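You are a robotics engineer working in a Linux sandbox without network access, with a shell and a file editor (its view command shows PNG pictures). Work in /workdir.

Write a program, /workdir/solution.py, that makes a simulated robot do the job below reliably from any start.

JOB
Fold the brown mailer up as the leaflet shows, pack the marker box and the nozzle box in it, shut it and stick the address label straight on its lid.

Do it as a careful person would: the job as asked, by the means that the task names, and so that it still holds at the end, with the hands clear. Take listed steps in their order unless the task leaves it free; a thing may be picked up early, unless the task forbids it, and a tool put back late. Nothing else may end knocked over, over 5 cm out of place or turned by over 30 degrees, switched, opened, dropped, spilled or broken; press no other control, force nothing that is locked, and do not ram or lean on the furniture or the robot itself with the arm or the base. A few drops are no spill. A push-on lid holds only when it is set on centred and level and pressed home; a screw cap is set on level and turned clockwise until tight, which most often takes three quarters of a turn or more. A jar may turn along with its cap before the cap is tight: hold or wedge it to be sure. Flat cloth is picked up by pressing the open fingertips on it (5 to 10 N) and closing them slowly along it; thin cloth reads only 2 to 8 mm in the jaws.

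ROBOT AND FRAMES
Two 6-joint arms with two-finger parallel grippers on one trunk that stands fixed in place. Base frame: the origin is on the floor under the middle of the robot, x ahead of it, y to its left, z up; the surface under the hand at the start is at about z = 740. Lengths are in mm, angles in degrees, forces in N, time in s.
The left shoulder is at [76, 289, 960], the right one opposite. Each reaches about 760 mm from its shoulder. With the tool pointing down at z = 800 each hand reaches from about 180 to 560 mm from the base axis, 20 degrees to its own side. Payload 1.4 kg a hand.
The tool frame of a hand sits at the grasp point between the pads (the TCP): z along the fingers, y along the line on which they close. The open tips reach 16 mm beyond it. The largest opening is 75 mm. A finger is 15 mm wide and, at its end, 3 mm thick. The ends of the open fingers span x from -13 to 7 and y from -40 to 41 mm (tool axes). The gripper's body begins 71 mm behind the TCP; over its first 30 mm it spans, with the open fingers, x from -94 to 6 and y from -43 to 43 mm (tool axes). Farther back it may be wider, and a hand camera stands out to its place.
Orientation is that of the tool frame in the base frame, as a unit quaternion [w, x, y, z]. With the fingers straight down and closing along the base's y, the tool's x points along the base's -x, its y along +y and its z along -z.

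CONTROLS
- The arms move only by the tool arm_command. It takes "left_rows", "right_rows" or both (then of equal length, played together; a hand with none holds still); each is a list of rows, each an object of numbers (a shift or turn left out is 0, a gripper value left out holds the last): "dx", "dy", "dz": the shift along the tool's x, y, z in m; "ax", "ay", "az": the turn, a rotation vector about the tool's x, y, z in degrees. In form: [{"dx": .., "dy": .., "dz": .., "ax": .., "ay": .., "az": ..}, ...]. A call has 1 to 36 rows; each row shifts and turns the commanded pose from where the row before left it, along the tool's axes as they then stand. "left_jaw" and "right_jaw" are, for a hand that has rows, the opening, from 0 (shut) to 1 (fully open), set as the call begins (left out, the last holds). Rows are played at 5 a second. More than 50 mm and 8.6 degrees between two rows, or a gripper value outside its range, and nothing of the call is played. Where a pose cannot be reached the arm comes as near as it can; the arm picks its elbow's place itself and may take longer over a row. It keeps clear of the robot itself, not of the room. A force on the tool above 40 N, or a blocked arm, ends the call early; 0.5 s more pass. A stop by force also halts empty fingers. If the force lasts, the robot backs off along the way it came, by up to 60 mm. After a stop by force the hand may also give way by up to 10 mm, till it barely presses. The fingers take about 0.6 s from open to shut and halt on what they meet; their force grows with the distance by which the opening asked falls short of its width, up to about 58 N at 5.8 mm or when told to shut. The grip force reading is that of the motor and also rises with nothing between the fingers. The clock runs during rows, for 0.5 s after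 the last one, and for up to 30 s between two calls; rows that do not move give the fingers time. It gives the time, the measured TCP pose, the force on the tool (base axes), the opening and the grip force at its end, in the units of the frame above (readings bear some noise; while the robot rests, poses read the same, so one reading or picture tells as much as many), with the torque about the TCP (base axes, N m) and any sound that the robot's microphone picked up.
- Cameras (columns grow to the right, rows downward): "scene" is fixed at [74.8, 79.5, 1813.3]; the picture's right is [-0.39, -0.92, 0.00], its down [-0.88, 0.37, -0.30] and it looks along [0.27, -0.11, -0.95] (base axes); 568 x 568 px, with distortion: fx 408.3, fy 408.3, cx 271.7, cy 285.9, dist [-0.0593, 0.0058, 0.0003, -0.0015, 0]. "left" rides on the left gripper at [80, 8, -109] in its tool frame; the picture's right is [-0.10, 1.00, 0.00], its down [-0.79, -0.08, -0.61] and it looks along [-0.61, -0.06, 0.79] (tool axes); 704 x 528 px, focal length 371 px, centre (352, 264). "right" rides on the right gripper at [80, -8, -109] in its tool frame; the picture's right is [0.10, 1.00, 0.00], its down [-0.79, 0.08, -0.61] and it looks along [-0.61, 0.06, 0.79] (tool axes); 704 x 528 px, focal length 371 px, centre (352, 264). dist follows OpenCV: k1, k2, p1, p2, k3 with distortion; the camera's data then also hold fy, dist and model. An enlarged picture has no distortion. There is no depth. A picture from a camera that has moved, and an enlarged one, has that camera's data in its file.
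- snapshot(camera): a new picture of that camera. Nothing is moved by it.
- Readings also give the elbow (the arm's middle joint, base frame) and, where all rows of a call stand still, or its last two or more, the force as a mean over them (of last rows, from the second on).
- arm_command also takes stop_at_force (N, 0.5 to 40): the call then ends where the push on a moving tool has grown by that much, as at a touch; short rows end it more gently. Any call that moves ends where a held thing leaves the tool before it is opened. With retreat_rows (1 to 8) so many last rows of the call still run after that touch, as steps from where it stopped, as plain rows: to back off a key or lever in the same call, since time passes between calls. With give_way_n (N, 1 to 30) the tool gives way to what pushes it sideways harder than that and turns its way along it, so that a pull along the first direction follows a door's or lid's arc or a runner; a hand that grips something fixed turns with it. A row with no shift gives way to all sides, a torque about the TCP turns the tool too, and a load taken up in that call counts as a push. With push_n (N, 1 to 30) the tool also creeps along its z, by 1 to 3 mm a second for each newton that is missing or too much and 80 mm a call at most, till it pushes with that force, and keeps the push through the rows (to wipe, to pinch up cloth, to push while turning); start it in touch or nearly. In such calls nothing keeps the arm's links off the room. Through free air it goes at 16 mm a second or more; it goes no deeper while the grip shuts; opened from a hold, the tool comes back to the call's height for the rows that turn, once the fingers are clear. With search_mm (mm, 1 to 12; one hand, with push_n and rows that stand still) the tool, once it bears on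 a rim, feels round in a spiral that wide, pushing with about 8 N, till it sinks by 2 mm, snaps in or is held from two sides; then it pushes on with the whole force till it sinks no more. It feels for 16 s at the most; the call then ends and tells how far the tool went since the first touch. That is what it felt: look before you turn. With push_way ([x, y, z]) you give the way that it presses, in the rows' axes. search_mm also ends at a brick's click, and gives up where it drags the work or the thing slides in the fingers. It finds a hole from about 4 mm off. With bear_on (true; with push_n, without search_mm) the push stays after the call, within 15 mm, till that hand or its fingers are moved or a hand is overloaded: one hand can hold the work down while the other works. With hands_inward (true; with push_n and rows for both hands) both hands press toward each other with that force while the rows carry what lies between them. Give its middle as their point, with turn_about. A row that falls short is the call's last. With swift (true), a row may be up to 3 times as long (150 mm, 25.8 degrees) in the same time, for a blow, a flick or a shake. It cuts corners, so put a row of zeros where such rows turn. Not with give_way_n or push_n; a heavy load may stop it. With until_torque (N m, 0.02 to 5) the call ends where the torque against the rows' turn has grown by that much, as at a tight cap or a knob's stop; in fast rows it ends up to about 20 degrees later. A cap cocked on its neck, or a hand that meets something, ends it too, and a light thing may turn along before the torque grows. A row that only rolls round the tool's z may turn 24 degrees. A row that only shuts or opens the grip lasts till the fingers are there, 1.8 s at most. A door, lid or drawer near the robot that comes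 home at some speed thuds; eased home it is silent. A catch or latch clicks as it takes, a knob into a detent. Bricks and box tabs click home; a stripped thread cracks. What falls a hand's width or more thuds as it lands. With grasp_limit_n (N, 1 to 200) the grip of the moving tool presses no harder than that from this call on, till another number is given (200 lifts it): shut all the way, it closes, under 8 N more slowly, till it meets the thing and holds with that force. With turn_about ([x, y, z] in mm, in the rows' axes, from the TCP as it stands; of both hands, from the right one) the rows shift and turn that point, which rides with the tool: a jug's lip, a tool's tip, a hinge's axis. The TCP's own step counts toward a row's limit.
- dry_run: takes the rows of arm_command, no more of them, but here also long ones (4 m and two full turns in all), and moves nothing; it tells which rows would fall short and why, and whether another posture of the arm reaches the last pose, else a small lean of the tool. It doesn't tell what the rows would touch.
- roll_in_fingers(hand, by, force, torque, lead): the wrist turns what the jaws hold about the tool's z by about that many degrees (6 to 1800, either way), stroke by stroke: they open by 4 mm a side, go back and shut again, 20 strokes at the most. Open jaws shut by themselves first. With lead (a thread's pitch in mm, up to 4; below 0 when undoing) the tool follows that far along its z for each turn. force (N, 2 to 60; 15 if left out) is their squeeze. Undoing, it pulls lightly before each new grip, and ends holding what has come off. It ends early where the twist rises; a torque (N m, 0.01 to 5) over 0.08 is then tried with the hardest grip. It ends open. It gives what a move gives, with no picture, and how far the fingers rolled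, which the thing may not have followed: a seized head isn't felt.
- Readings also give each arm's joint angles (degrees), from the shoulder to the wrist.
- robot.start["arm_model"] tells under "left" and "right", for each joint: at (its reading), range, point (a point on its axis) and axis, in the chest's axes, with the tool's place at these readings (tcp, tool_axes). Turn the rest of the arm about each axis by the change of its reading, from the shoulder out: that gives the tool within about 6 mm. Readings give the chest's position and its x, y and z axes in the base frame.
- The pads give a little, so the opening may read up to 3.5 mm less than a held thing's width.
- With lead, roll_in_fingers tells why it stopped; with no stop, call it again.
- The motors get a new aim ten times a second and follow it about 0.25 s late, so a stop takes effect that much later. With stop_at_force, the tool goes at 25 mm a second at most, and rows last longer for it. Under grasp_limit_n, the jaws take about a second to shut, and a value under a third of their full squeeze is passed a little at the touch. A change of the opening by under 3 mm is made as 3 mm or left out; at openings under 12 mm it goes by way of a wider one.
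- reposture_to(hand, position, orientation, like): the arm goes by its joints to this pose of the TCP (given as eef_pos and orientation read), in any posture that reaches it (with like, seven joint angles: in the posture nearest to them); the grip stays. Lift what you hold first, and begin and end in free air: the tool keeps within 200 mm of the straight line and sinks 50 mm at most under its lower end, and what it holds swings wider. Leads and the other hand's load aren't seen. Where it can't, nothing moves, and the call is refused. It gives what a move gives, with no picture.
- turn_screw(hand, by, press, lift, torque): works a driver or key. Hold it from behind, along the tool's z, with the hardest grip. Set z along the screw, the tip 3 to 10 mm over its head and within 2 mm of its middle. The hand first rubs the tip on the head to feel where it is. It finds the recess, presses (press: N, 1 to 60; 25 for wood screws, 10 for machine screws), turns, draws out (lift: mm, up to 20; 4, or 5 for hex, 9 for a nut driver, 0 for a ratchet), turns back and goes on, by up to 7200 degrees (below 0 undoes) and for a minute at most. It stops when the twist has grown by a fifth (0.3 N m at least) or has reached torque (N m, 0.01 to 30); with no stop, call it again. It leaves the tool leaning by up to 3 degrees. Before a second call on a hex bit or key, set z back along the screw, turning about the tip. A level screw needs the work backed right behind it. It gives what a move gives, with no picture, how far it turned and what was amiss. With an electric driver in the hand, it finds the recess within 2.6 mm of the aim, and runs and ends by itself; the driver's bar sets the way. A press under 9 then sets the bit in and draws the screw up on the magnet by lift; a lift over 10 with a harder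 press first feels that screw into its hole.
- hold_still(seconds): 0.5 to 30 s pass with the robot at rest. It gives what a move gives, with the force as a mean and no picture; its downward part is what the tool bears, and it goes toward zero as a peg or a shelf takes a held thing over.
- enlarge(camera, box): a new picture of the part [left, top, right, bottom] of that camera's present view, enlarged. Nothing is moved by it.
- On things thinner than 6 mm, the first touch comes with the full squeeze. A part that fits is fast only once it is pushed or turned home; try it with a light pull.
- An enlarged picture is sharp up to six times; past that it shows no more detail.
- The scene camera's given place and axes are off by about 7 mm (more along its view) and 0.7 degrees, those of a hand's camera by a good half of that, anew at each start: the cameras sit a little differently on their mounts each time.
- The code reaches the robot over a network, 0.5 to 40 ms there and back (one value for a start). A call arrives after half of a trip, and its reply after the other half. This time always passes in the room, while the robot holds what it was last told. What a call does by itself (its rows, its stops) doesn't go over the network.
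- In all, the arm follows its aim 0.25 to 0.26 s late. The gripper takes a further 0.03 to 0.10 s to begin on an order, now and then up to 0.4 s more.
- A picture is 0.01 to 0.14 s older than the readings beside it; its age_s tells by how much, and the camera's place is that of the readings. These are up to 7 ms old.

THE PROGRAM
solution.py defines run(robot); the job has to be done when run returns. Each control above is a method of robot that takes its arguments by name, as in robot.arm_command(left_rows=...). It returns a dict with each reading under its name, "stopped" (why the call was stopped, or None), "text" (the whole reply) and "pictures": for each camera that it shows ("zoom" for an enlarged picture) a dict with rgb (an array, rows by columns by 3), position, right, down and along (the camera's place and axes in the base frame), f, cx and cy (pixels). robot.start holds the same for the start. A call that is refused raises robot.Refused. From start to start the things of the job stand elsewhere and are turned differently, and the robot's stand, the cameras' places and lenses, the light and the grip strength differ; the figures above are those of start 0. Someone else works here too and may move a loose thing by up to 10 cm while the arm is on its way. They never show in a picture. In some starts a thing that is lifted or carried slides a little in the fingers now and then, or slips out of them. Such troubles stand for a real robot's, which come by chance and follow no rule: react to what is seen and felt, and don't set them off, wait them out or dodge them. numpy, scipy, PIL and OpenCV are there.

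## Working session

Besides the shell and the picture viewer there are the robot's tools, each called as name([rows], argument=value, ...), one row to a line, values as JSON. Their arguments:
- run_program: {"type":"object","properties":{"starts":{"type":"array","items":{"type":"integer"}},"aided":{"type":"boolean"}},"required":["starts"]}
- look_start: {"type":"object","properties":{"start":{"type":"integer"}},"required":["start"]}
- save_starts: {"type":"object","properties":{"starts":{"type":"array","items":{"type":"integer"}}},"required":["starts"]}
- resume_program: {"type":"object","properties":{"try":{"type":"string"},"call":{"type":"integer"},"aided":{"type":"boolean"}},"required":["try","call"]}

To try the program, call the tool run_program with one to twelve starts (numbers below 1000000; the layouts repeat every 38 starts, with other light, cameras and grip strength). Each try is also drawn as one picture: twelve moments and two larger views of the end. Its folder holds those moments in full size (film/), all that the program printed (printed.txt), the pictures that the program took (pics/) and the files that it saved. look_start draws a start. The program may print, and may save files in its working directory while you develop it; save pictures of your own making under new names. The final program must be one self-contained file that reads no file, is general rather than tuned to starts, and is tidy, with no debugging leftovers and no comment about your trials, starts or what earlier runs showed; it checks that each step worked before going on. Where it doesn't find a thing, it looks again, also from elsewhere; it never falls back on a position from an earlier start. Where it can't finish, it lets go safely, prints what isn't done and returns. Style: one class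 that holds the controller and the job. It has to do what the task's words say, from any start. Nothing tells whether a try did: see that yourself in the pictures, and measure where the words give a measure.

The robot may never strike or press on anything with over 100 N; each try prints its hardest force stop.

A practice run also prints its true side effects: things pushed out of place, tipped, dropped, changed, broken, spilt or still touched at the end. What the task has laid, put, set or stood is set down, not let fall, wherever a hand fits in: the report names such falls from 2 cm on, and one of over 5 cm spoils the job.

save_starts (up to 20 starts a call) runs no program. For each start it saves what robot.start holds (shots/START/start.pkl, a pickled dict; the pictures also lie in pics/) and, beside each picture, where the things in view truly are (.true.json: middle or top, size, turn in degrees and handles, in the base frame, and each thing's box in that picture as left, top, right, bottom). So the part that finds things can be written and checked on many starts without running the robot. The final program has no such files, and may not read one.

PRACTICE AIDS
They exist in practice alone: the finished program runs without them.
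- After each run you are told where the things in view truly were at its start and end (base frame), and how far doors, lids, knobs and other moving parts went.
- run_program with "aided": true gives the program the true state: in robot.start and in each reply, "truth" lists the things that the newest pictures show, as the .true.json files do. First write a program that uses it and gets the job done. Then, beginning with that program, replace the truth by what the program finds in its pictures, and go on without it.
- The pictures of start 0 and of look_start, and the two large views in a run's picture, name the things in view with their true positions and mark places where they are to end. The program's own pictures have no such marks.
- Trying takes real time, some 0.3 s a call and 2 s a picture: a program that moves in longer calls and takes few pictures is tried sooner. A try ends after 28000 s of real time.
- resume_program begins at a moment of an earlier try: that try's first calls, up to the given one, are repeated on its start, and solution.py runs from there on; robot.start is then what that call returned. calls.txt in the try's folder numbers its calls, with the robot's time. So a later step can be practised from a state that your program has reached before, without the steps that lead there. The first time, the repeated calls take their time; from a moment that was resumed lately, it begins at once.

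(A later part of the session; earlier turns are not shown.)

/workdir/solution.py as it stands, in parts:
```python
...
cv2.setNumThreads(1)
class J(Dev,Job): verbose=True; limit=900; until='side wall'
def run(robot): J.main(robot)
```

```bash
cd /workdir && cat w/eye.py && cat w/dev.py
```

```text
from ctl import *


class Eye(Ctl):
    # ---- seeing

    def view(self, camera, picture):
        """A picture with its camera's pose on what carries it, and that carrier's joint readings."""
        U, _, V = np.linalg.svd(np.c_[picture['right'], picture['down'], picture['along']])
        given, fixed = pose(picture['position'], U @ V), camera == 'scene'
        view = SimpleNamespace(camera=camera, rgb=picture['rgb'], f=picture['f'], centre=np.array([picture['cx'], picture['cy']]),
                               seat=given if fixed else inv(self.read(camera)) @ given, q=None if fixed else self.joints(camera))
        view.C = self.eye(view, view.q)
        return view

    def eye(self, view, q):
        """The true pose of a view's camera when its arm reads q."""
        error = self.mount[view.camera]
        seat = pose(view.seat[:3, 3] + error[:3], rot(error[3:]) @ view.seat[:3, :3])
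        return seat if q is None else self.tool(view.camera, q) @ seat

    def hide(self, view, names=()):
        """Marks what the arms and the named things cover in a view, and with these things all that lies off the table."""
        view.hidden = silhouette(view.rgb.shape[:2], self.parts(*names), lambda P: project(view, P)[0])
        view.hidden = cv2.dilate(view.hidden, np.ones((9, 9), 'u1'))
        if names:
            v, u = np.indices(view.hidden.shape, 'f4')
            dx, dz = ((u - view.centre[0]) * row[0] + (v - view.centre[1]) * row[1] + view.f * row[2] for row in view.C[[0, 2]])
            x = view.C[0, 3] + dx * (TABLE - view.C[2, 3]) / np.minimum(dz, -1)
            view.hidden[(x < self.table[0]) | (x > self.table[1])] = 1
        for h in HANDS:
            centres, radii = self.spheres(h, self.joints(h), self.reading[h + '_width'])
            for u, scale, r in zip(*project(view, centres), radii):
                if scale * r < .45 * view.f:
                    cv2.circle(view.hidden, u.round().astype(int).tolist(), int(scale * (1.2 * r + 4)), 1, -1)
        return view

    def shoot(self, camera, points=None, names=()):
        """A new picture; that of the scene camera is enlarged to the points."""
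        if camera != 'scene':
            return self.hide(self.view(camera, self.call('snapshot', camera=camera)['pictures'][camera]), names)
        u, size = project(self.lens[camera], points)[0], len(self.lens[camera].rgb)
        half = np.clip(np.ptp(u, axis=0).max() / 2 + 12, 45, size / 2)
        middle = np.clip((u.min(0) + u.max(0)) / 2, half, size - half)
        return self.hide(self.view(camera, self.call('enlarge', camera=camera, box=[*map(float, middle - half), *map(float, middle + half)])['pictures']['zoom']), names)

    def views(self, name, cameras=('scene', *HANDS), margin=25):
        """New pictures from those cameras that have the thing in sight."""
        parts, views = self.parts(name), []
        others = [n for n in self.where if n != name] if name == 'mailer' else []
        for camera in cameras:
            lens = SimpleNamespace(**vars(self.lens[camera]))
            lens.C = self.eye(lens, None if camera == 'scene' else self.joints(camera))
            if len(self.contour(self.hide(lens, others), parts)[0]) > 15:
                points = corners_of(parts)
                views.append(self.shoot(camera, np.r_[points + margin, points - margin, points + margin * (X - Y), points - margin * (X - Y)], others))
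        return views

    def contour(self, view, parts):
        """The rim points (level, index) that bound a thing's silhouette in a view, and the way out of it at each."""
        P, along = rims_of(parts), np.concatenate([body.along @ F[:3, :3].T for F, body in parts])
        out = unit(np.cross(along, P[0] - view.C[:3, 3]) + 1e-9)
        out = np.array([-out, out]) * np.where((out * (P[1] - P[0])).sum(-1) < 0, -1, 1)[:, None]
        u, scale = project(view, P)
        mask = silhouette(view.rgb.shape[:2], parts, lambda Q: project(view, Q)[0]) | view.hidden
        clear = (sample(view.hidden, u, 1) == 0) & (scale < view.f / 30)
        for far in (.3, 3):
            clear &= sample(mask, project(view, P + out * (far + 1.5 / scale)[..., None])[0], 1) == 0
        level, index = np.nonzero(clear)
        return level, index, out[level, index]

    def fit(self, views, name, M, spread, hinges=None, reaches=(14, 9, 6, 4, 2.5, 2), wobble=1.):
        """Moves a thing's model, within `spread` and the hinges' spreads, till its silhouette meets the pictures' edges.
        Each view may be turned a little as well, since no camera is quite where it is thought to be."""
        hinges = hinges or {}
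        images, count = [likeness(view.rgb, name) for view in views], 6 + len(hinges)
        prior = np.r_[spread, list(hinges.values()), np.repeat([wobble * (.03 if view.camera == 'scene' else .3) for view in views], 3)] ** -2.

        def state(x):
            return M @ nudge(x), {**self.angles, **{n: self.angles[n] + d for n, d in zip(hinges, x[6:])}}

        x = np.zeros(len(prior))
        for reach in reaches:
            parts = bodies(name, *state(x))
            P = rims_of(parts)
            slopes = np.array([(rims_of(bodies(name, *state(x + .05 * e))) - P) / .05 for e in np.eye(len(x))[:count]])
            J, misses, shown = [np.zeros((0, len(x)))], [np.zeros(0)], 0
            for k, view, image in zip(range(count, len(x), 3), views, images):
                level, index, out = self.contour(view, parts)
                rays = P[level, index] - view.C[:3, 3]
                points = view.C[:3, 3] + rays @ rot(x[k:k + 3]).T
                steps = np.maximum(reach / 14, .4 / project(view, points)[1])[:, None] * np.arange(-17, 18)
                u = project(view, points[:, None] + out[:, None] * steps[..., None])[0]
                values, covered = np.cumsum(sample(image, u), 1), np.cumsum(sample(view.hidden, u, 1), 1)
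                edges = (2 * values[:, 4:-4] - values[:, :-8] - values[:, 8:]) / 4 * (covered[:, 8:] == covered[:, :-8])
                peak = np.clip((edges * (1 - np.linspace(-.6, .6, edges.shape[1]) ** 2)).argmax(1), 1, edges.shape[1] - 2)
                a, b, c = (edges[np.arange(len(peak)), peak + i] for i in (-1, 0, 1))
                miss = (peak - 12.5 + np.clip((a - c) / (2 * (a - 2 * b + c) - 1e-6), -1, 1)) * steps[:, 18]
                rows = np.zeros((len(index), len(x)))
                rows[:, :count], rows[:, k:k + 3] = (slopes[:, level, index] * out).sum(-1).T, np.radians(np.cross(rays, out))
                J.append(rows[b > .14])
                misses.append(miss[b > .14])
                shown += len(index)
            J, misses, d = np.concatenate(J), np.concatenate(misses), np.zeros(len(x))
            for _ in range(5):
                rest = misses - J @ d
                weight = 1 / (1 + (rest / max(.9, reach / 4)) ** 2) / 6
                known = J.T @ (J * weight[:, None]) + np.diag(prior)
                d = np.linalg.solve(known, J.T @ (weight * misses) - prior * x)
            x = x + d
        met = np.sum(np.abs(rest) < 1.8)
        return SimpleNamespace(M=state(x)[0], angles=state(x)[1], met=met, share=met / max(shown, 1), cov=np.linalg.inv(known)[:6, :6])

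    def search(self, views, name, middle, span, yaws, z=None, cell=4, whole=True):
        """The pose within `span` of `middle` where a thing's silhouette stands out best in the pictures."""
        z = (TABLE if name == 'mailer' else SHAPES[name][0]) if z is None else z
        size = np.linalg.norm(corners_of(bodies(name, np.eye(4), self.angles)), axis=1).max()
        k, (m, n) = int(1.15 * size / cell) + 8, (np.ones(2) * span / cell).astype(int)
        grid = np.stack(np.meshgrid(np.arange(-m - k, m + k + 1) * cell + middle[0], np.arange(-n - k, n + k + 1) * cell + middle[1], z, indexing='ij'), -1)[:, :, 0]
        tops = []
        for view in views:
            u = project(view, grid)[0]
            seen = (sample(view.hidden, u, 1) == 0).astype('f4')
            tops.append((seen, seen * sample(likeness(view.rgb, name, whole), u)))
        best = []
        for yaw in yaws:
            sums, parts = np.zeros((2, 2, 2 * m + 1, 2 * n + 1)), bodies(name, flat(*middle[:2], yaw, z), self.angles)
            for view, top in zip(views, tops):
                eye = view.C[:3, 3]
                inside = silhouette((2 * k + 1,) * 2, parts, lambda P: ((eye + (P - eye) * (eye[2] - z) / np.maximum(eye[2] - P[:, 2:], 20))[:, 1::-1] - middle[1::-1]) / cell + k)
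                ring = cv2.dilate(inside, np.ones((9, 9), 'u1')) - inside
                sums += [[cv2.matchTemplate(image, (mask / max(mask.sum(), 1)).astype('f4'), cv2.TM_CCORR) for image in top] for mask in (inside, ring)]
            means = sums[:, 1] / (sums[:, 0] + 1e-3)
            score = (means[0] - means[1]) * np.sqrt(np.clip(sums[:, 0].min(0) / .8, 0, 1))
            i, j = np.unravel_index(score.argmax(), score.shape)
            best.append((score[i, j], middle[0] + (i - m) * cell, middle[1] + (j - n) * cell, yaw))
        score, *found = max(best)
        return flat(*found, z), score

    def vantages(self, h, point, count, far=(190, 340)):
        """Postures, as unlike each other as may be, in which the hand's camera looks at the point."""
        q = self.random.uniform([-95, -10, 20, -50, 50, -108], [95, 100, 150, 80, 130, 108], (60000, 6))
        tools = self.tool(h, q)
        seen = np.einsum('nji,nj->ni', tools[:, :3, :3], point - tools[:, :3, 3])
        Q = put(inv(self.lens[h].seat), seen)
        q = q[(tools[:, 2, 2] < -.6) & (Q[:, 2] > far[0]) & (Q[:, 2] < far[1]) & (np.abs(Q[:, 0]) < .4 * Q[:, 2]) &
              (np.abs(Q[:, 1] / Q[:, 2] + .28) < .22) & (np.abs(tools[:, 1, 3] - point[1]) < 200) &
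              (tools[:, 2, :3] @ self.lens[h].seat[:3, 3] + tools[:, 2, 3] > point[2] + 175)]
        q = q[self.clearance(h, q, 75) > 45]
        chosen = []
        while len(chosen) < min(count, len(q)):
            apart = [np.linalg.norm((q - p) * [1, 1, 1, 1, 1.5, .7], axis=1) for p in chosen or [q.mean(0)]]
            chosen.append(q[np.min(apart, 0).argmax() if chosen else apart[0].argmin()])
        return sorted(chosen, key=lambda p: p[5])

    def find(self, views, name, middle=(450, 0), span=(280, 620), z=None):
        """Searches the pictures for a thing and fits it there; None if nothing looks like it."""
        cell, least = {'mailer': (6, .35), 'leaflet': (6, .33), 'board': (4, .3), 'label': (3, .6)}.get(name, (3, .22))
        yaws = np.arange(*{'mailer': (-180, 180), 'leaflet': (-120, -59)}.get(name, (-180, 0)), 6)
        M, score = self.search(views, name, np.array(middle), np.array(span), yaws, z, cell, False)
        M, near = self.search(views, name, M[:3, 3], 10 * cell, yaws, z, cell)
        if max(score, near * (name not in BOXES)) < least:
            return None
        M = self.search(views, name, M[:3, 3], 5 * cell, yaw_of(M) + np.arange(-6, 7, 2), z, cell)[0]
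        return self.fit(views, name, M, [12, 12, .01, .01, .01, 5], reaches=(12, 8, 5, 3, 2)).M

    def discover(self, *names, least=0):
        """Finds things on the table. The hands look from at least so many more places, and from others while any is missing."""
        views = [self.shoot('scene', np.array([(x, y, TABLE) for x in (150, 750) for y in (-620, 620)]))] + [self.shoot(h) for h in HANDS]
        missing = list(names)
        for count, (h, x, y) in enumerate(((None, 0, 0), ('left', 460, 340), ('right', 480, -390), ('left', 380, 120), ('right', 380, -150),
                                           ('left', 350, 420), ('right', 350, -480))):
            for q in self.vantages(h, np.array([x, y, TABLE + 40]), 1, (300, 440)) if h else ():
                self.travel(h, (self.tool(h, q), FREE), 75)
                views.append(self.shoot(h))
                self.park(h)
            for name in list(missing) * (count >= least):
                near = {'mailer': ((400, -40), (210, 350)), 'leaflet': ((620, 0), (240, 620)),
                        'board': (self.where.get(BOXES[0], np.eye(4))[:2, 3], (140, 140))}
                M = self.find(views, name, *near.get(name, ()))
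                if M is not None:
                    self.where[name] = M
                    missing.remove(name)
            if not missing:
                return
        raise RuntimeError(f"cannot find the {' or the '.join(missing)}")

    def scan(self, views, hinge):
        """The angle of a hinge at which the mailer's silhouette best covers the brown in the pictures."""
        angles = np.arange(0, 121, 4)
        gains = -np.abs(angles - self.angles[hinge]) * 2.
        for view in views:
            worth = (np.clip(likeness(view.rgb, 'mailer'), 0, 1) - .5) * (view.hidden == 0) / project(view, self.M[:3, 3])[1] ** 2
            for i, angle in enumerate(angles):
                parts = bodies('mailer', self.M, {**self.angles, hinge: angle})
                gains[i] += worth[silhouette(worth.shape, parts, lambda P: project(view, P)[0]) > 0].sum()
        return float(angles[gains.argmax()])

    def look(self, *hinges):
        """Finds the mailer anew, with the angles of the named hinges. Tells how far it lies from where it was thought to be."""
        if self.dry:
            return 0
        before, views, spread = self.M, self.views('mailer'), [8, 8, .01, .01, .01, 3]
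        for hinge in hinges:
            self.angles[hinge] = self.scan(views, hinge)
        fit = self.fit(views, 'mailer', before, spread, dict.fromkeys(hinges, 5))
        if fit.share < .7:
            views = self.views('mailer', margin=120)
            self.where['mailer'] = self.search(views, 'mailer', before[:3, 3], 140, yaw_of(before) + np.arange(-40, 41, 4))[0]
            for hinge in hinges:
                self.angles[hinge] = self.scan(views, hinge)
            moved = self.fit(views, 'mailer', self.M, spread, dict.fromkeys(hinges, 5))
            fit = moved if moved.share > fit.share + .1 else fit
        self.where['mailer'], self.angles = flat(*fit.M[:2, 3], yaw_of(fit.M)), fit.angles
        far, turn = gap(before, self.M)
        return far + 2 * turn

    def locate(self, name, cameras):
        """Finds a small thing anew near its last place, and gives up the move if it has gone."""
        if not self.dry:
            before = self.where[name]
            M = self.find(self.views(name, cameras, 40), name, before[:2, 3], (45, 45), before[2, 3])
            self.expect(M is not None, f'the {name} is not where it was')
            self.where[name] = M = M if M[:3, 0] @ before[:3, 0] > 0 else M @ flat(0, 0, 180, 0)
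            self.expect(gap(M, before)[0] < 25 and gap(M, before)[1] < 20, f'the {name} has moved')

    def in_hand(self, h, name, held):
        """Where the hand holds a box, in the box's frame; `held` is where it took it."""
        if self.dry:
            return held
        self.where[name] = self.tool(h) @ inv(held)
        fit = self.fit([self.shoot(h)], name, self.where[name], [8, 3, 4, 4, 8, 8], reaches=(12, 8, 5, 3, 2))
        return inv(fit.M) @ self.tool(h) if fit.share > .5 else held

    def fingertips(self, h, views):
        """Pixels of the open fingers' ends, which are dark in all of the hand's pictures."""
        red, lens = np.max([view.rgb[..., 0] for view in views], 0).astype('f4'), SimpleNamespace(**vars(self.lens[h]))
        lens.C, found = lens.seat, []
        for u, v in project(lens, FINGER_ENDS)[0].astype(int):
            patch = cv2.resize(red[v - 40:v + 50, u - 40:u + 40], None, fx=4, fy=4, interpolation=cv2.INTER_CUBIC)
            dark = patch < (np.percentile(patch[:80], 30) + np.percentile(patch[-100:], 15)) / 2
            _, labels, sizes, _ = cv2.connectedComponentsWithStats(cv2.morphologyEx(dark.astype('u1'), cv2.MORPH_OPEN, np.ones((9, 9), 'u1')))
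            rows, columns = np.nonzero(labels == 1 + sizes[1:, 4].argmax())
            found.append([u - 40.5 + (columns[rows < rows.min() + 12].mean() + .5) / 4, v - 40.5 + rows.min() / 4])
        return np.array(found)

    def adjust(self, sights, ends):
        """Solves for the errors of joints, trunk and cameras that make all sights of the flat blank agree."""
        spread = np.r_[np.tile([1, 1, 1, 2, 2.5, 2.5, 3, 3, 3, .3, .3, .3], 2), 10, 10, 8, .5, .5, 1, 5, .5, 1, 30, 30, 10]
        start, trunk = self.M, pose([0, 0, 900])
        weights = [np.linalg.inv(np.linalg.cholesky(cov / 4 + np.diag([.7] * 3 + [.17] * 3) ** 2 * (view.camera != 'scene'))) for view, _, cov in sights]

        def misses(x):
            errors = x * spread
            for i, h in enumerate(HANDS):
                self.offset[h], self.mount[h] = errors[12 * i:12 * i + 6], errors[12 * i + 6:12 * i + 12]
            self.mount['scene'], self.stand = errors[24:30], trunk @ nudge(np.r_[0, 0, errors[30:33], 0]) @ inv(trunk)
            self.where['mailer'], out = start @ flat(*errors[33:], 0), [x]
            for (view, seen, _), weight in zip(sights, weights):
                E = inv(self.eye(view, view.q) @ seen) @ self.M
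                out.append(weight @ np.r_[E[:3, 3], np.degrees(cv2.Rodrigues(E[:3, :3])[0][:, 0])])
            for h in HANDS:
                lens = SimpleNamespace(**{**vars(self.lens[h]), 'C': self.eye(self.lens[h], None)})
                out.append((project(lens, FINGER_ENDS)[0] - ends[h]).ravel() / .8)
            return np.concatenate(out)

        x = np.zeros(36)
        for scale in (100, 10, 4, 3, 3):
            rest = misses(x)
            J = np.array([misses(x + 1e-3 * e) - rest for e in np.eye(36)]).T * 1e3
            weight = np.r_[np.ones(36), 1 / (1 + (rest[36:] / scale) ** 2)]
            x -= np.linalg.solve(J.T @ (J * weight[:, None]), J.T @ (weight * rest))
        return misses(x)

    def calibrate(self):
        """Looks at the flat blank from many postures to learn where the hands and cameras truly are."""
        for _ in range(3):
            views = self.views('mailer', ['scene'])
            for h in HANDS:
                for q in self.vantages(h, self.M[:3, 3], 9):
                    self.travel(h, (self.tool(h, q), FREE), 75)
                    views.append(self.shoot(h, names=['leaflet', 'board']))
                self.park(h)
            if self.solve_errors(views + self.views('mailer', ['scene'])):
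                return
            self.discover('mailer')
        raise RuntimeError('the pictures of the blank do not agree')

    def solve_errors(self, views):
        """Calibrates from pictures of the flat blank and finds the table's edge; false if the blank moved between them."""
        ends = {h: self.fingertips(h, [view for view in views if view.camera == h]) for h in HANDS}
        for reaches in ((24, 16, 10, 6, 4, 2.5, 2), (8, 5, 3, 2, 2)):
            sights = []
            for view in views:
                view.C, M = self.eye(view, view.q), self.M
                if reaches[0] > 10:
                    M = self.search([view], 'mailer', M[:3, 3], 42, yaw_of(M) + np.arange(-6, 7, 3), cell=6)[0]
                fit = self.fit([view], 'mailer', M, [30, 30, 20, 4, 4, 4], reaches=reaches, wobble=.01)
                if fit.share > .6 and fit.met > 30:
                    sights.append((view, inv(view.C) @ fit.M, fit.cov))
            misses = self.adjust(sights, ends)[36:-8].reshape(-1, 6)
        good = [view.camera for (view, _, _), miss in zip(sights, misses) if np.linalg.norm(miss) < 8]
        ahead = np.arange(160, 1100, 3.)
        grid, sums = np.array([[(x, y, TABLE) for y in range(-300, 301, 10)] for x in ahead]), np.zeros((2, len(ahead)))
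        for view in views:
            view.C = self.eye(view, view.q)
            u = project(view, grid)[0]
            seen = sample(view.hidden | silhouette(view.hidden.shape, self.parts('mailer'), lambda P: project(view, P)[0]), u, 1) == 0
            sums += (seen * (sample(likeness(view.rgb, 'mailer'), u) > .45)).sum(1), seen.sum(1)
        off = ahead[sums[0] > .5 * sums[1] + 5]
        self.table = off[off < self.M[0, 3] - 100].max(initial=160), off[off > self.M[0, 3] + 250].min(initial=1100)
        return min(map(good.count, HANDS)) >= 5 and good.count('scene') == 2
import os, pickle, sys, time, traceback
from geo import *
np.set_printoptions(precision=1,suppress=True,linewidth=170)
def short(n): return ''.join(w[0] for w in n.split()) if 'wing' not in n and n!='lid' else n.replace('left ','l').replace('right ','r')
class Dev:
    n=0; truth={}; T0=None; tries=2; limit=1500; verbose=False; until=None
    def log(s,*a):
        if not s.dry:
            with open('log.txt','a') as f: print(*a,file=f)
    def call(s,name,**k):
        try: r=super().call(name,**k)
        except Exception as e: s.n+=1; s.log('  REFUSED',s.n,name,str(e)[:200]); raise
        s.n+=1
        extra=[l for l in r.get('text','').split('\n') if not l.startswith(('time','left_','right_','chest','left joints','right joints','stops so far'))]
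        if extra and name in('arm_command','hold_still','reposture_to'): s.log('  >>',s.n,' | '.join(extra)[:200])
        if name in('snapshot','enlarge'): s.truth={**s.truth,**{t['name'].replace('brown mailer ','').replace('lid wing','wing'):t for t in r.get('truth',[])}}
        return r
    def true(s,name='brown mailer',dy=0):
        t=s.truth.get(name)
        if t is None or s.T0 is None: return None
        return s.T0@flat(*t['centre'][:2],t['yaw']+dy,t['centre'][2])
    def err(s,M,name='brown mailer',dy=0):
        T=s.true(name,dy)
        if T is None: return '?'
        E=inv(T)@M; return '(%.0f,%.0f,%.1f)'%(*E[:2,3],(yaw_of(E)+90)%180-90)+(' tilt %d'%s.truth[name]['tilt'] if s.truth[name]['tilt'] else '')
    def views(s,name,*a,**k):
        s.V=super().views(name,*a,**k); return s.V
    def fit(s,*a,**k):
        f=super().fit(*a,**k); s.fits=getattr(s,'fits',[])[-3:]+['%.2f/%d'%(f.share,f.met)]; return f
    def keep(s,tag,name=None):
        os.makedirs('ov',exist_ok=True)
        if s.V: cv2.imwrite(f'ov/{s.n}.jpg',np.hstack([overlay(s,v,name,size=400,tag=f'{s.n} {tag} {v.camera}') for v in s.V])[...,::-1])
        V=[SimpleNamespace(**{**vars(v),'rgb':cv2.imencode('.jpg',v.rgb,[1,95])[1],'hidden':cv2.imencode('.png',v.hidden)[1]}) for v in s.V]
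        pickle.dump(dict(V=V,truth=s.truth,T0=s.T0,before=s.before,where=s.where,angles=s.angles,tag=tag),open(f'ov/{s.n}.pkl','wb'))
    def look(s,*hinges):
        if s.dry: return 0
        s.truth={}; s.fits=[]; s.before=(dict(s.where),dict(s.angles),hinges); t=time.process_time(); d=super().look(*hinges); tag=sys._getframe(1).f_code.co_name
        if tag=='verify': tag=sys._getframe(2).f_code.co_name
        A=' '.join('%s %d/%d'%(short(n),s.angles[n],t['now']) for n,t in s.truth.items() if n in s.angles and 'now' in t and (n in hinges or abs(t['now']-s.angles[n])>5))
        A+=''.join(' %s %d/?'%(short(n),s.angles[n]) for n in hinges if n not in s.truth)
        s.log('  look',s.n,tag,''.join(v.camera[0] for v in s.V),'moved %.0f'%d,'M(%d,%d,%d)'%(*s.M[:2,3],yaw_of(s.M)),'err',s.err(s.M),*s.fits,A,'%.1fs'%(time.process_time()-t)); s.keep(tag,'mailer'); return d
    def locate(s,name,cameras):
        if s.dry: return
        s.truth={}; s.fits=[]; s.before=(dict(s.where),dict(s.angles),())
        try: super().locate(name,cameras)
        finally:
            s.log('  locate',s.n,name,''.join(v.camera[0] for v in s.V),'moved %.0f %.0f'%gap(s.before[0][name],s.where[name]),'err',s.err(s.where[name],*(('address label',0) if name=='label' else (name,90))),*s.fits); s.keep('locate',name)
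    def grip(s,h,*a,**k):
        w=super().grip(h,*a,**k)
        if a[0]==0: s.log('  grip',s.n,h[0],w)
        return w
    def move(s,h,*a,**k):
        super().move(h,*a,**k)
        if s.verbose and not s.dry:
            f=sys._getframe(1); s.log('    ',s.n,f.f_code.co_name,f.f_lineno,h[0],'at',s.at(h)[:3,3],'lag',(s.meant(h)-s.at(h))[:3,3],'w',s.reading[h+'_width'])
    def calibrate(s):
        super().calibrate(); t=s.truth.get('brown mailer')
        if t: s.T0=s.M@inv(flat(*t['centre'][:2],t['yaw']))
        s.log('cal',s.n,'M',s.M[:2,3],round(yaw_of(s.M)),'table',np.array(s.table),'res',np.sort(np.linalg.norm(s.res[36:-8].reshape(-1,6),axis=1))[[-1,-2,-3,-10]],len(s.res[36:-8])//6,'tips',np.abs(s.res[-8:]).max().round(1))
    def adjust(s,*a):
        s.res=super().adjust(*a); return s.res
    def discover(s,*names,**k):
        s.V=[]; s.before=(dict(s.where),dict(s.angles),())
        try: super().discover(*names,**k)
        finally:
            s.log('discover',s.n,*[f"{short(n)} {s.where[n][:2,3].round()} {yaw_of(s.where[n]):.0f} "+(s.err(s.where[n],*(('address label',0) if n=='label' else (n,90))) if n in('label',*BOXES) else '') for n in names if n in s.where]); s.keep('discover')
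    def find(s,views,*a,**k):
        s.V=views; return super().find(views,*a,**k)
    def arrange(s,ways,t):
        t0=time.process_time(); w=super().arrange(ways,t)
        s.log('  way',*[('(%d,%d,%d)'%(*x[:2,3],round(yaw_of(x))) if isinstance(x,np.ndarray) and x.ndim==2 else x) for x in w],'%.0fs'%(time.process_time()-t0)); return w
    def withdraw(s):
        e=sys.exc_info()[1]; super().withdraw()
    def expect(s,fact,trouble):
        if not fact: s.log('  !!',s.n,trouble)
        super().expect(fact,trouble)
    def work(s):
        tries=[]
        while step:=next(s.steps(),None):
            s.mark(step[0])
            if time.time()-s.began>s.limit or (s.until and s.until in step[0]): s.log('STOP'); return
            tries.append((step[0],s.step(*step)))
            if tries.count(tries[-1])>=s.tries+(tries[-1][1] in('carry','drag')) and (next(s.steps(),None) or [0])[0]==step[0]: s.mark('GAVE UP'); return
        s.mark('DONE')
    def save(s):
        os.makedirs('st',exist_ok=True); pickle.dump({k:v for k,v in s.__dict__.items() if k not in('robot','V','reading')},open(f'st/{s.n}.pkl','wb'))
    def mark(s,tag): s.wait(.5); s.save(); s.log('==',s.n,tag,'t=%d real=%d cpu=%d'%(s.reading['time'],time.time()-s.began,time.process_time()))
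    @classmethod
    def resume(c,robot,run,n):
        s=c.__new__(c); s.__dict__=pickle.load(open(f'/workdir/runs/{run}/st/{n}.pkl','rb')); s.robot=robot; s.reading=robot.start; s.began=time.time()
        for k in('tries','limit','verbose','until'): s.__dict__.pop(k,None)
        return s
    @classmethod
    def main(c,robot,run=None,n=None):
        import contextlib
        if run: s=c.resume(robot,run,n)
        else: s=c(robot); s.began=time.time()
        class Out:
            def write(o,t):
                if t.strip(): s.log('  PRINT',t.strip())
            def flush(o): pass
        with contextlib.redirect_stdout(Out()):
            try:
                if not run: s.prepare()
                s.work()
            except Exception: s.log(traceback.format_exc()[-900:])
def overlay(s,v,name=None,M=None,angles=None,size=None,tag=''):
    im=v.rgb.copy(); im[cv2.morphologyEx(v.hidden,cv2.MORPH_GRADIENT,np.ones((2,2),'u1'))>0]=(255,0,255)
    for nm in ([name] if name else s.where):
        if nm not in s.where: continue
        parts=bodies(nm,s.where[nm] if M is None else M,angles or s.angles); l,i,o=s.contour(v,parts)
        for u in project(v,rims_of(parts)[l,i])[0]: cv2.circle(im,(u*8).round().astype(int).tolist(),10,(0,255,0),-1,cv2.LINE_AA,3)
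    if size: im=cv2.resize(im,(int(size*im.shape[1]/im.shape[0]),size),interpolation=cv2.INTER_AREA)
    cv2.putText(im,tag,(3,14),0,.5,(255,255,0),1); return im
def sheet(ims,cols,out='/tmp/m.png'):
    h=max(i.shape[0] for i in ims); w=max(i.shape[1] for i in ims); W=np.zeros((h*((len(ims)-1)//cols+1),w*cols,3),'u1')
    for k,i in enumerate(ims): W[k//cols*h:k//cols*h+i.shape[0],k%cols*w:k%cols*w+i.shape[1]]=i
    cv2.imwrite(out,W[...,::-1])
def load(path):
    D=pickle.load(open(path,'rb'))
    for v in D['V']: v.rgb=cv2.imdecode(v.rgb,1); v.hidden=cv2.imdecode(v.hidden,0)
    return D
```

```bash
cd /workdir; cat t/plan.py t/why.py; cat dev/ed.py
```

```text
import sys,json; sys.path.insert(0,'/workdir/w')
from stub import *
from job import *
def truth(i):
    D={}
    for c in ('scene','left','right'):
        for t in json.load(open(f'/workdir/shots/{i}/pics/000_{c}.true.json'))['things']: D[t['name']]=t
    return D
class J(Job):
    def look(s,*a): return 0
    def locate(s,*a): pass
    def in_hand(s,h,n,held): return held
    def settle(s,*a): pass
    def expect(s,f,t):
        if 'place' in t: super().expect(f,t)
    def joints(s,h): return s.goal[h] if hasattr(s,'log') else super().joints(h)
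    def play(s,h,p,**k): s.sent[h]=p[-1]; s.reading={**s.reading,h+'_width':max(s.jaw[h],2)}
    def call(s,*a,**k): pass
    def arrange(s,ways,t):
        w=super().arrange(ways,t); mv=w[0] in('carry','drag'); k=0 if mv else ways.index(w)
        s.log.append('[%s %s %d,%d,%d]'%(w[0][0]+w[2][0],''.join(x[0] for x in w[3].split())+str(w[5]) if w[0]=='carry' else w[3],*w[1][:2,3],round(yaw_of(w[1]))) if mv else ''.join(x[0] for x in w[0].split('_'))+(str(k) if k else '')+(str(w[3][1:]).replace(' ','') if w[0]=='pack' and any(w[3][2:]) else '')); return w
    def step(s,name,hinges,ways):
        import io,contextlib
        o=io.StringIO()
        with contextlib.redirect_stdout(o): a=super().step(name,hinges,ways)
        if o.getvalue(): raise RuntimeError(o.getvalue().strip())
        return a
def setup(k):
    r=Stub(k); s=J(r); s.log=[]; T=truth(k); W=pickle.load(open(f'/tmp/ov{k}.pkl','rb'))[1]
    f=lambda n,dy,z: flat(*T[n]['centre'][:2],T[n]['yaw']+dy,z)
    s.where={'mailer':f('brown mailer',0,740)}; m=s.M[:2,3]
    s.where['leaflet']=W.get('leaflet',flat(m[0]+200,m[1]+370,-90))
    for n in BOXES: s.where[n]=f(n,90,758)
    s.where['board']=between(*(s.where[n] for n in BOXES),.5); s.where['board'][2,3]=744
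    s.where['label']=s.where['feeder']=f('address label',0,815) if 'address label' in T else flat(380,-400,-90,815)
    s.table=(min(262,m[0]-150),1100)
    for h in HANDS: s.park(h)
    return s
if __name__=='__main__':
  for k in map(int,sys.argv[1:]):
    t=time.time(); s=setup(k); o='(%d,%d,%d)'%(*s.M[:2,3],yaw_of(s.M))
    try: s.work()
    except RuntimeError as e: s.log.append(f'FAIL {e}')
    print(k,o,' '.join(s.log),'%.0fs'%(time.time()-t),flush=True)
import sys; sys.path.insert(0,'/workdir/t')
from plan import *
def why(s,M,touching,*way):
    rec=[]
    class W(type(s)):
        def follow(g,h,path,**k):
            f=sys._getframe(1); fr=[]
            while f and f.f_code.co_name!='rehearse':
                if f.f_code.co_name not in('move','travel','bear'): fr.append('%s:%d'%(f.f_code.co_name,f.f_lineno))
                f=f.f_back
            g.fr=fr[0]; return super().follow(h,path,**k)
        def apart(g,h,c,r,postures):
            o,z=g.spheres(OTHER[h],postures[OTHER[h]],g.jaw[OTHER[h]]); D=np.linalg.norm(c[...,None,:]-o,axis=-1)-z-r[:,None]
            k='cmd' if postures is g.sent else 'goal'
            if hasattr(g,'fr') and c.ndim==3:
                i=np.unravel_index(D.argmin(),D.shape); rec.append((D.min().round(),k,'arm',g.fr,h[0],int(i[-2]),int(i[-1]))); rec.append((box_gap(c,r,PLATFORM).min().round(),k,'platform',g.fr,h[0]))
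            return super().apart(h,c,r,postures)
        def clearance(g,h,q,jaw,touching=()):
            if hasattr(g,'fr') and np.ndim(q)==2:
                c,r=g.spheres(h,q,jaw)
                for n in g.where:
                    if n not in touching: rec.append((min(box_gap(c,r,(F@b.centre,b.half)).min() for F,b in g.parts(n)).round(),n,g.fr,h[0]))
            return super().clearance(h,q,jaw,touching)
        def move(g,*a,**k):
            try: super().move(*a,**k)
            except RuntimeError as e: rec.append((-99,str(e),sys._getframe(1).f_lineno)); raise
        def travel(g,*a,**k):
            try: super().travel(*a,**k)
            except RuntimeError as e: rec.append((-99,str(e),sys._getframe(1).f_lineno)); raise
    t=copy.copy(s); t.__class__=W; r=t.rehearse(M,touching,*way)
    return round(r),[' '.join(map(str,x)) for x in sorted(rec,key=lambda x:x[0])[:3] if x[0]<12]
if __name__=='__main__':
    s=setup(35)
    for sp in((408,-31,-90),(395,0,-90),(440,0,-90),(400,-150,-90),(380,-150,-120),(450,60,-60)):
        for h in HANDS: print(sp,h,*why(s,flat(*sp),(),'front_wall',h))
    s.locked=HANDS; s.angles={n:90. for n in PANELS}; s.angles['bottom']=0
    for end in(1,-1): print(why(s,flat(380,0,-90),('label','feeder'),'label','right',end,55))
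def sub(f,a,b):
    f='/workdir/w/'+f; s=open(f).read(); assert s.count(a)==1,(f,a,s.count(a)); open(f,'w').write(s.replace(a,b))
def span(f,a,b,new):
    f='/workdir/w/'+f; s=open(f).read(); assert s.count(a)==1,(f,a,s.count(a)); i=s.index(a); j=s.index(b,i+1) if b else len(s); open(f,'w').write(s[:i]+new+s[j:])
```

```bash
cd /workdir && export OPENBLAS_NUM_THREADS=1 && (timeout 400 python t/plan.py 0 1 6 13 19 > /tmp/p1.txt 2>&1 & timeout 400 python t/plan.py 24 25 28 31 35 > /tmp/p2.txt 2>&1; wait); cat /tmp/p1.txt /tmp/p2.txt
```

```text
0 (382,-150,-122) [dr -50 410,0,-122] be2 [cr rbe10 410,-90,-95] fw be fe fe bw sw [cr fw10 395,0,-90] sw p p w w c s FAIL Trouble while trying to stick the label on: there is no place for the mailer. 20s
1 (477,57,-64) be3 [cl lbe10 410,0,-90] fw1 be fe fe bw sw sw p p(10,0,-12) w w c s l 13s
6 (455,-174,-108) [dr -50 440,-135,-108] be2 [cr rbe10 410,-135,-90] fw1 be fe fe bw sw [cr fw10 395,0,-90] sw p p w w c s FAIL Trouble while trying to stick the label on: there is no place for the mailer. 21s
13 (287,113,-102) be2 [cr rbe10 425,60,-95] fw [cl fw10 380,45,-95] be fe fe bw sw [cl fw10 395,90,-70] sw p p [cl fw10 395,0,-90] w [cr fw10 395,-15,-85] w c s [dr -50 440,-75,-85] l1 29s
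19 (425,-7,-122) be2 [cr rbe10 410,0,-90] fw be fe fe bw sw [cl fw10 395,60,-90] sw p p w [cl fw10 395,0,-90] w c s l 12s
24 (447,-25,-54) be3 [cl lbe10 410,0,-90] fw1 be fe fe bw sw sw p p w w c s l 10s
25 (470,5,-96) fw be be fe fe [cr fw10 410,-45,-95] bw sw sw p(40,25,0) p1 w [cr fw10 395,0,-90] w c s l 18s
28 (367,80,-109) [dl -50 395,0,-109] be2 [cr rbe10 395,0,-90] fw be fe fe bw sw [cl fw10 380,120,-90] sw p p w [cl fw10 395,0,-90] w c s FAIL Trouble while trying to stick the label on: there is no place for the mailer. 32s
31 (325,-120,-73) [dr -50 395,-150,-73] be2 [cr rbe10 410,-135,-90] fw1 [cr fw10 350,-120,-85] be fe [cr fw10 380,-105,-95] fe bw sw [cr fw10 395,0,-90] sw p p w [cl fw10 380,0,-80] w c s FAIL Trouble while trying to stick the label on: there is no place for the mailer. 29s
35 (408,-31,-90) fw be be fe [cr fw10 395,-45,-95] fe bw sw [cr fw10 395,30,-90] sw p p w w c s l 9s
```

```bash
cd /workdir && sed -i "s/limit=900; until='side wall'/limit=1200; until=None/" solution.py && cat solution.py
```

```text
import os; os.environ['OPENBLAS_NUM_THREADS']='1'
import sys; sys.path.insert(0,'/workdir/w')
from job import *
from dev import *
cv2.setNumThreads(1)
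class J(Dev,Job): verbose=True; limit=1200; until=None
def run(robot): J.main(robot)
```

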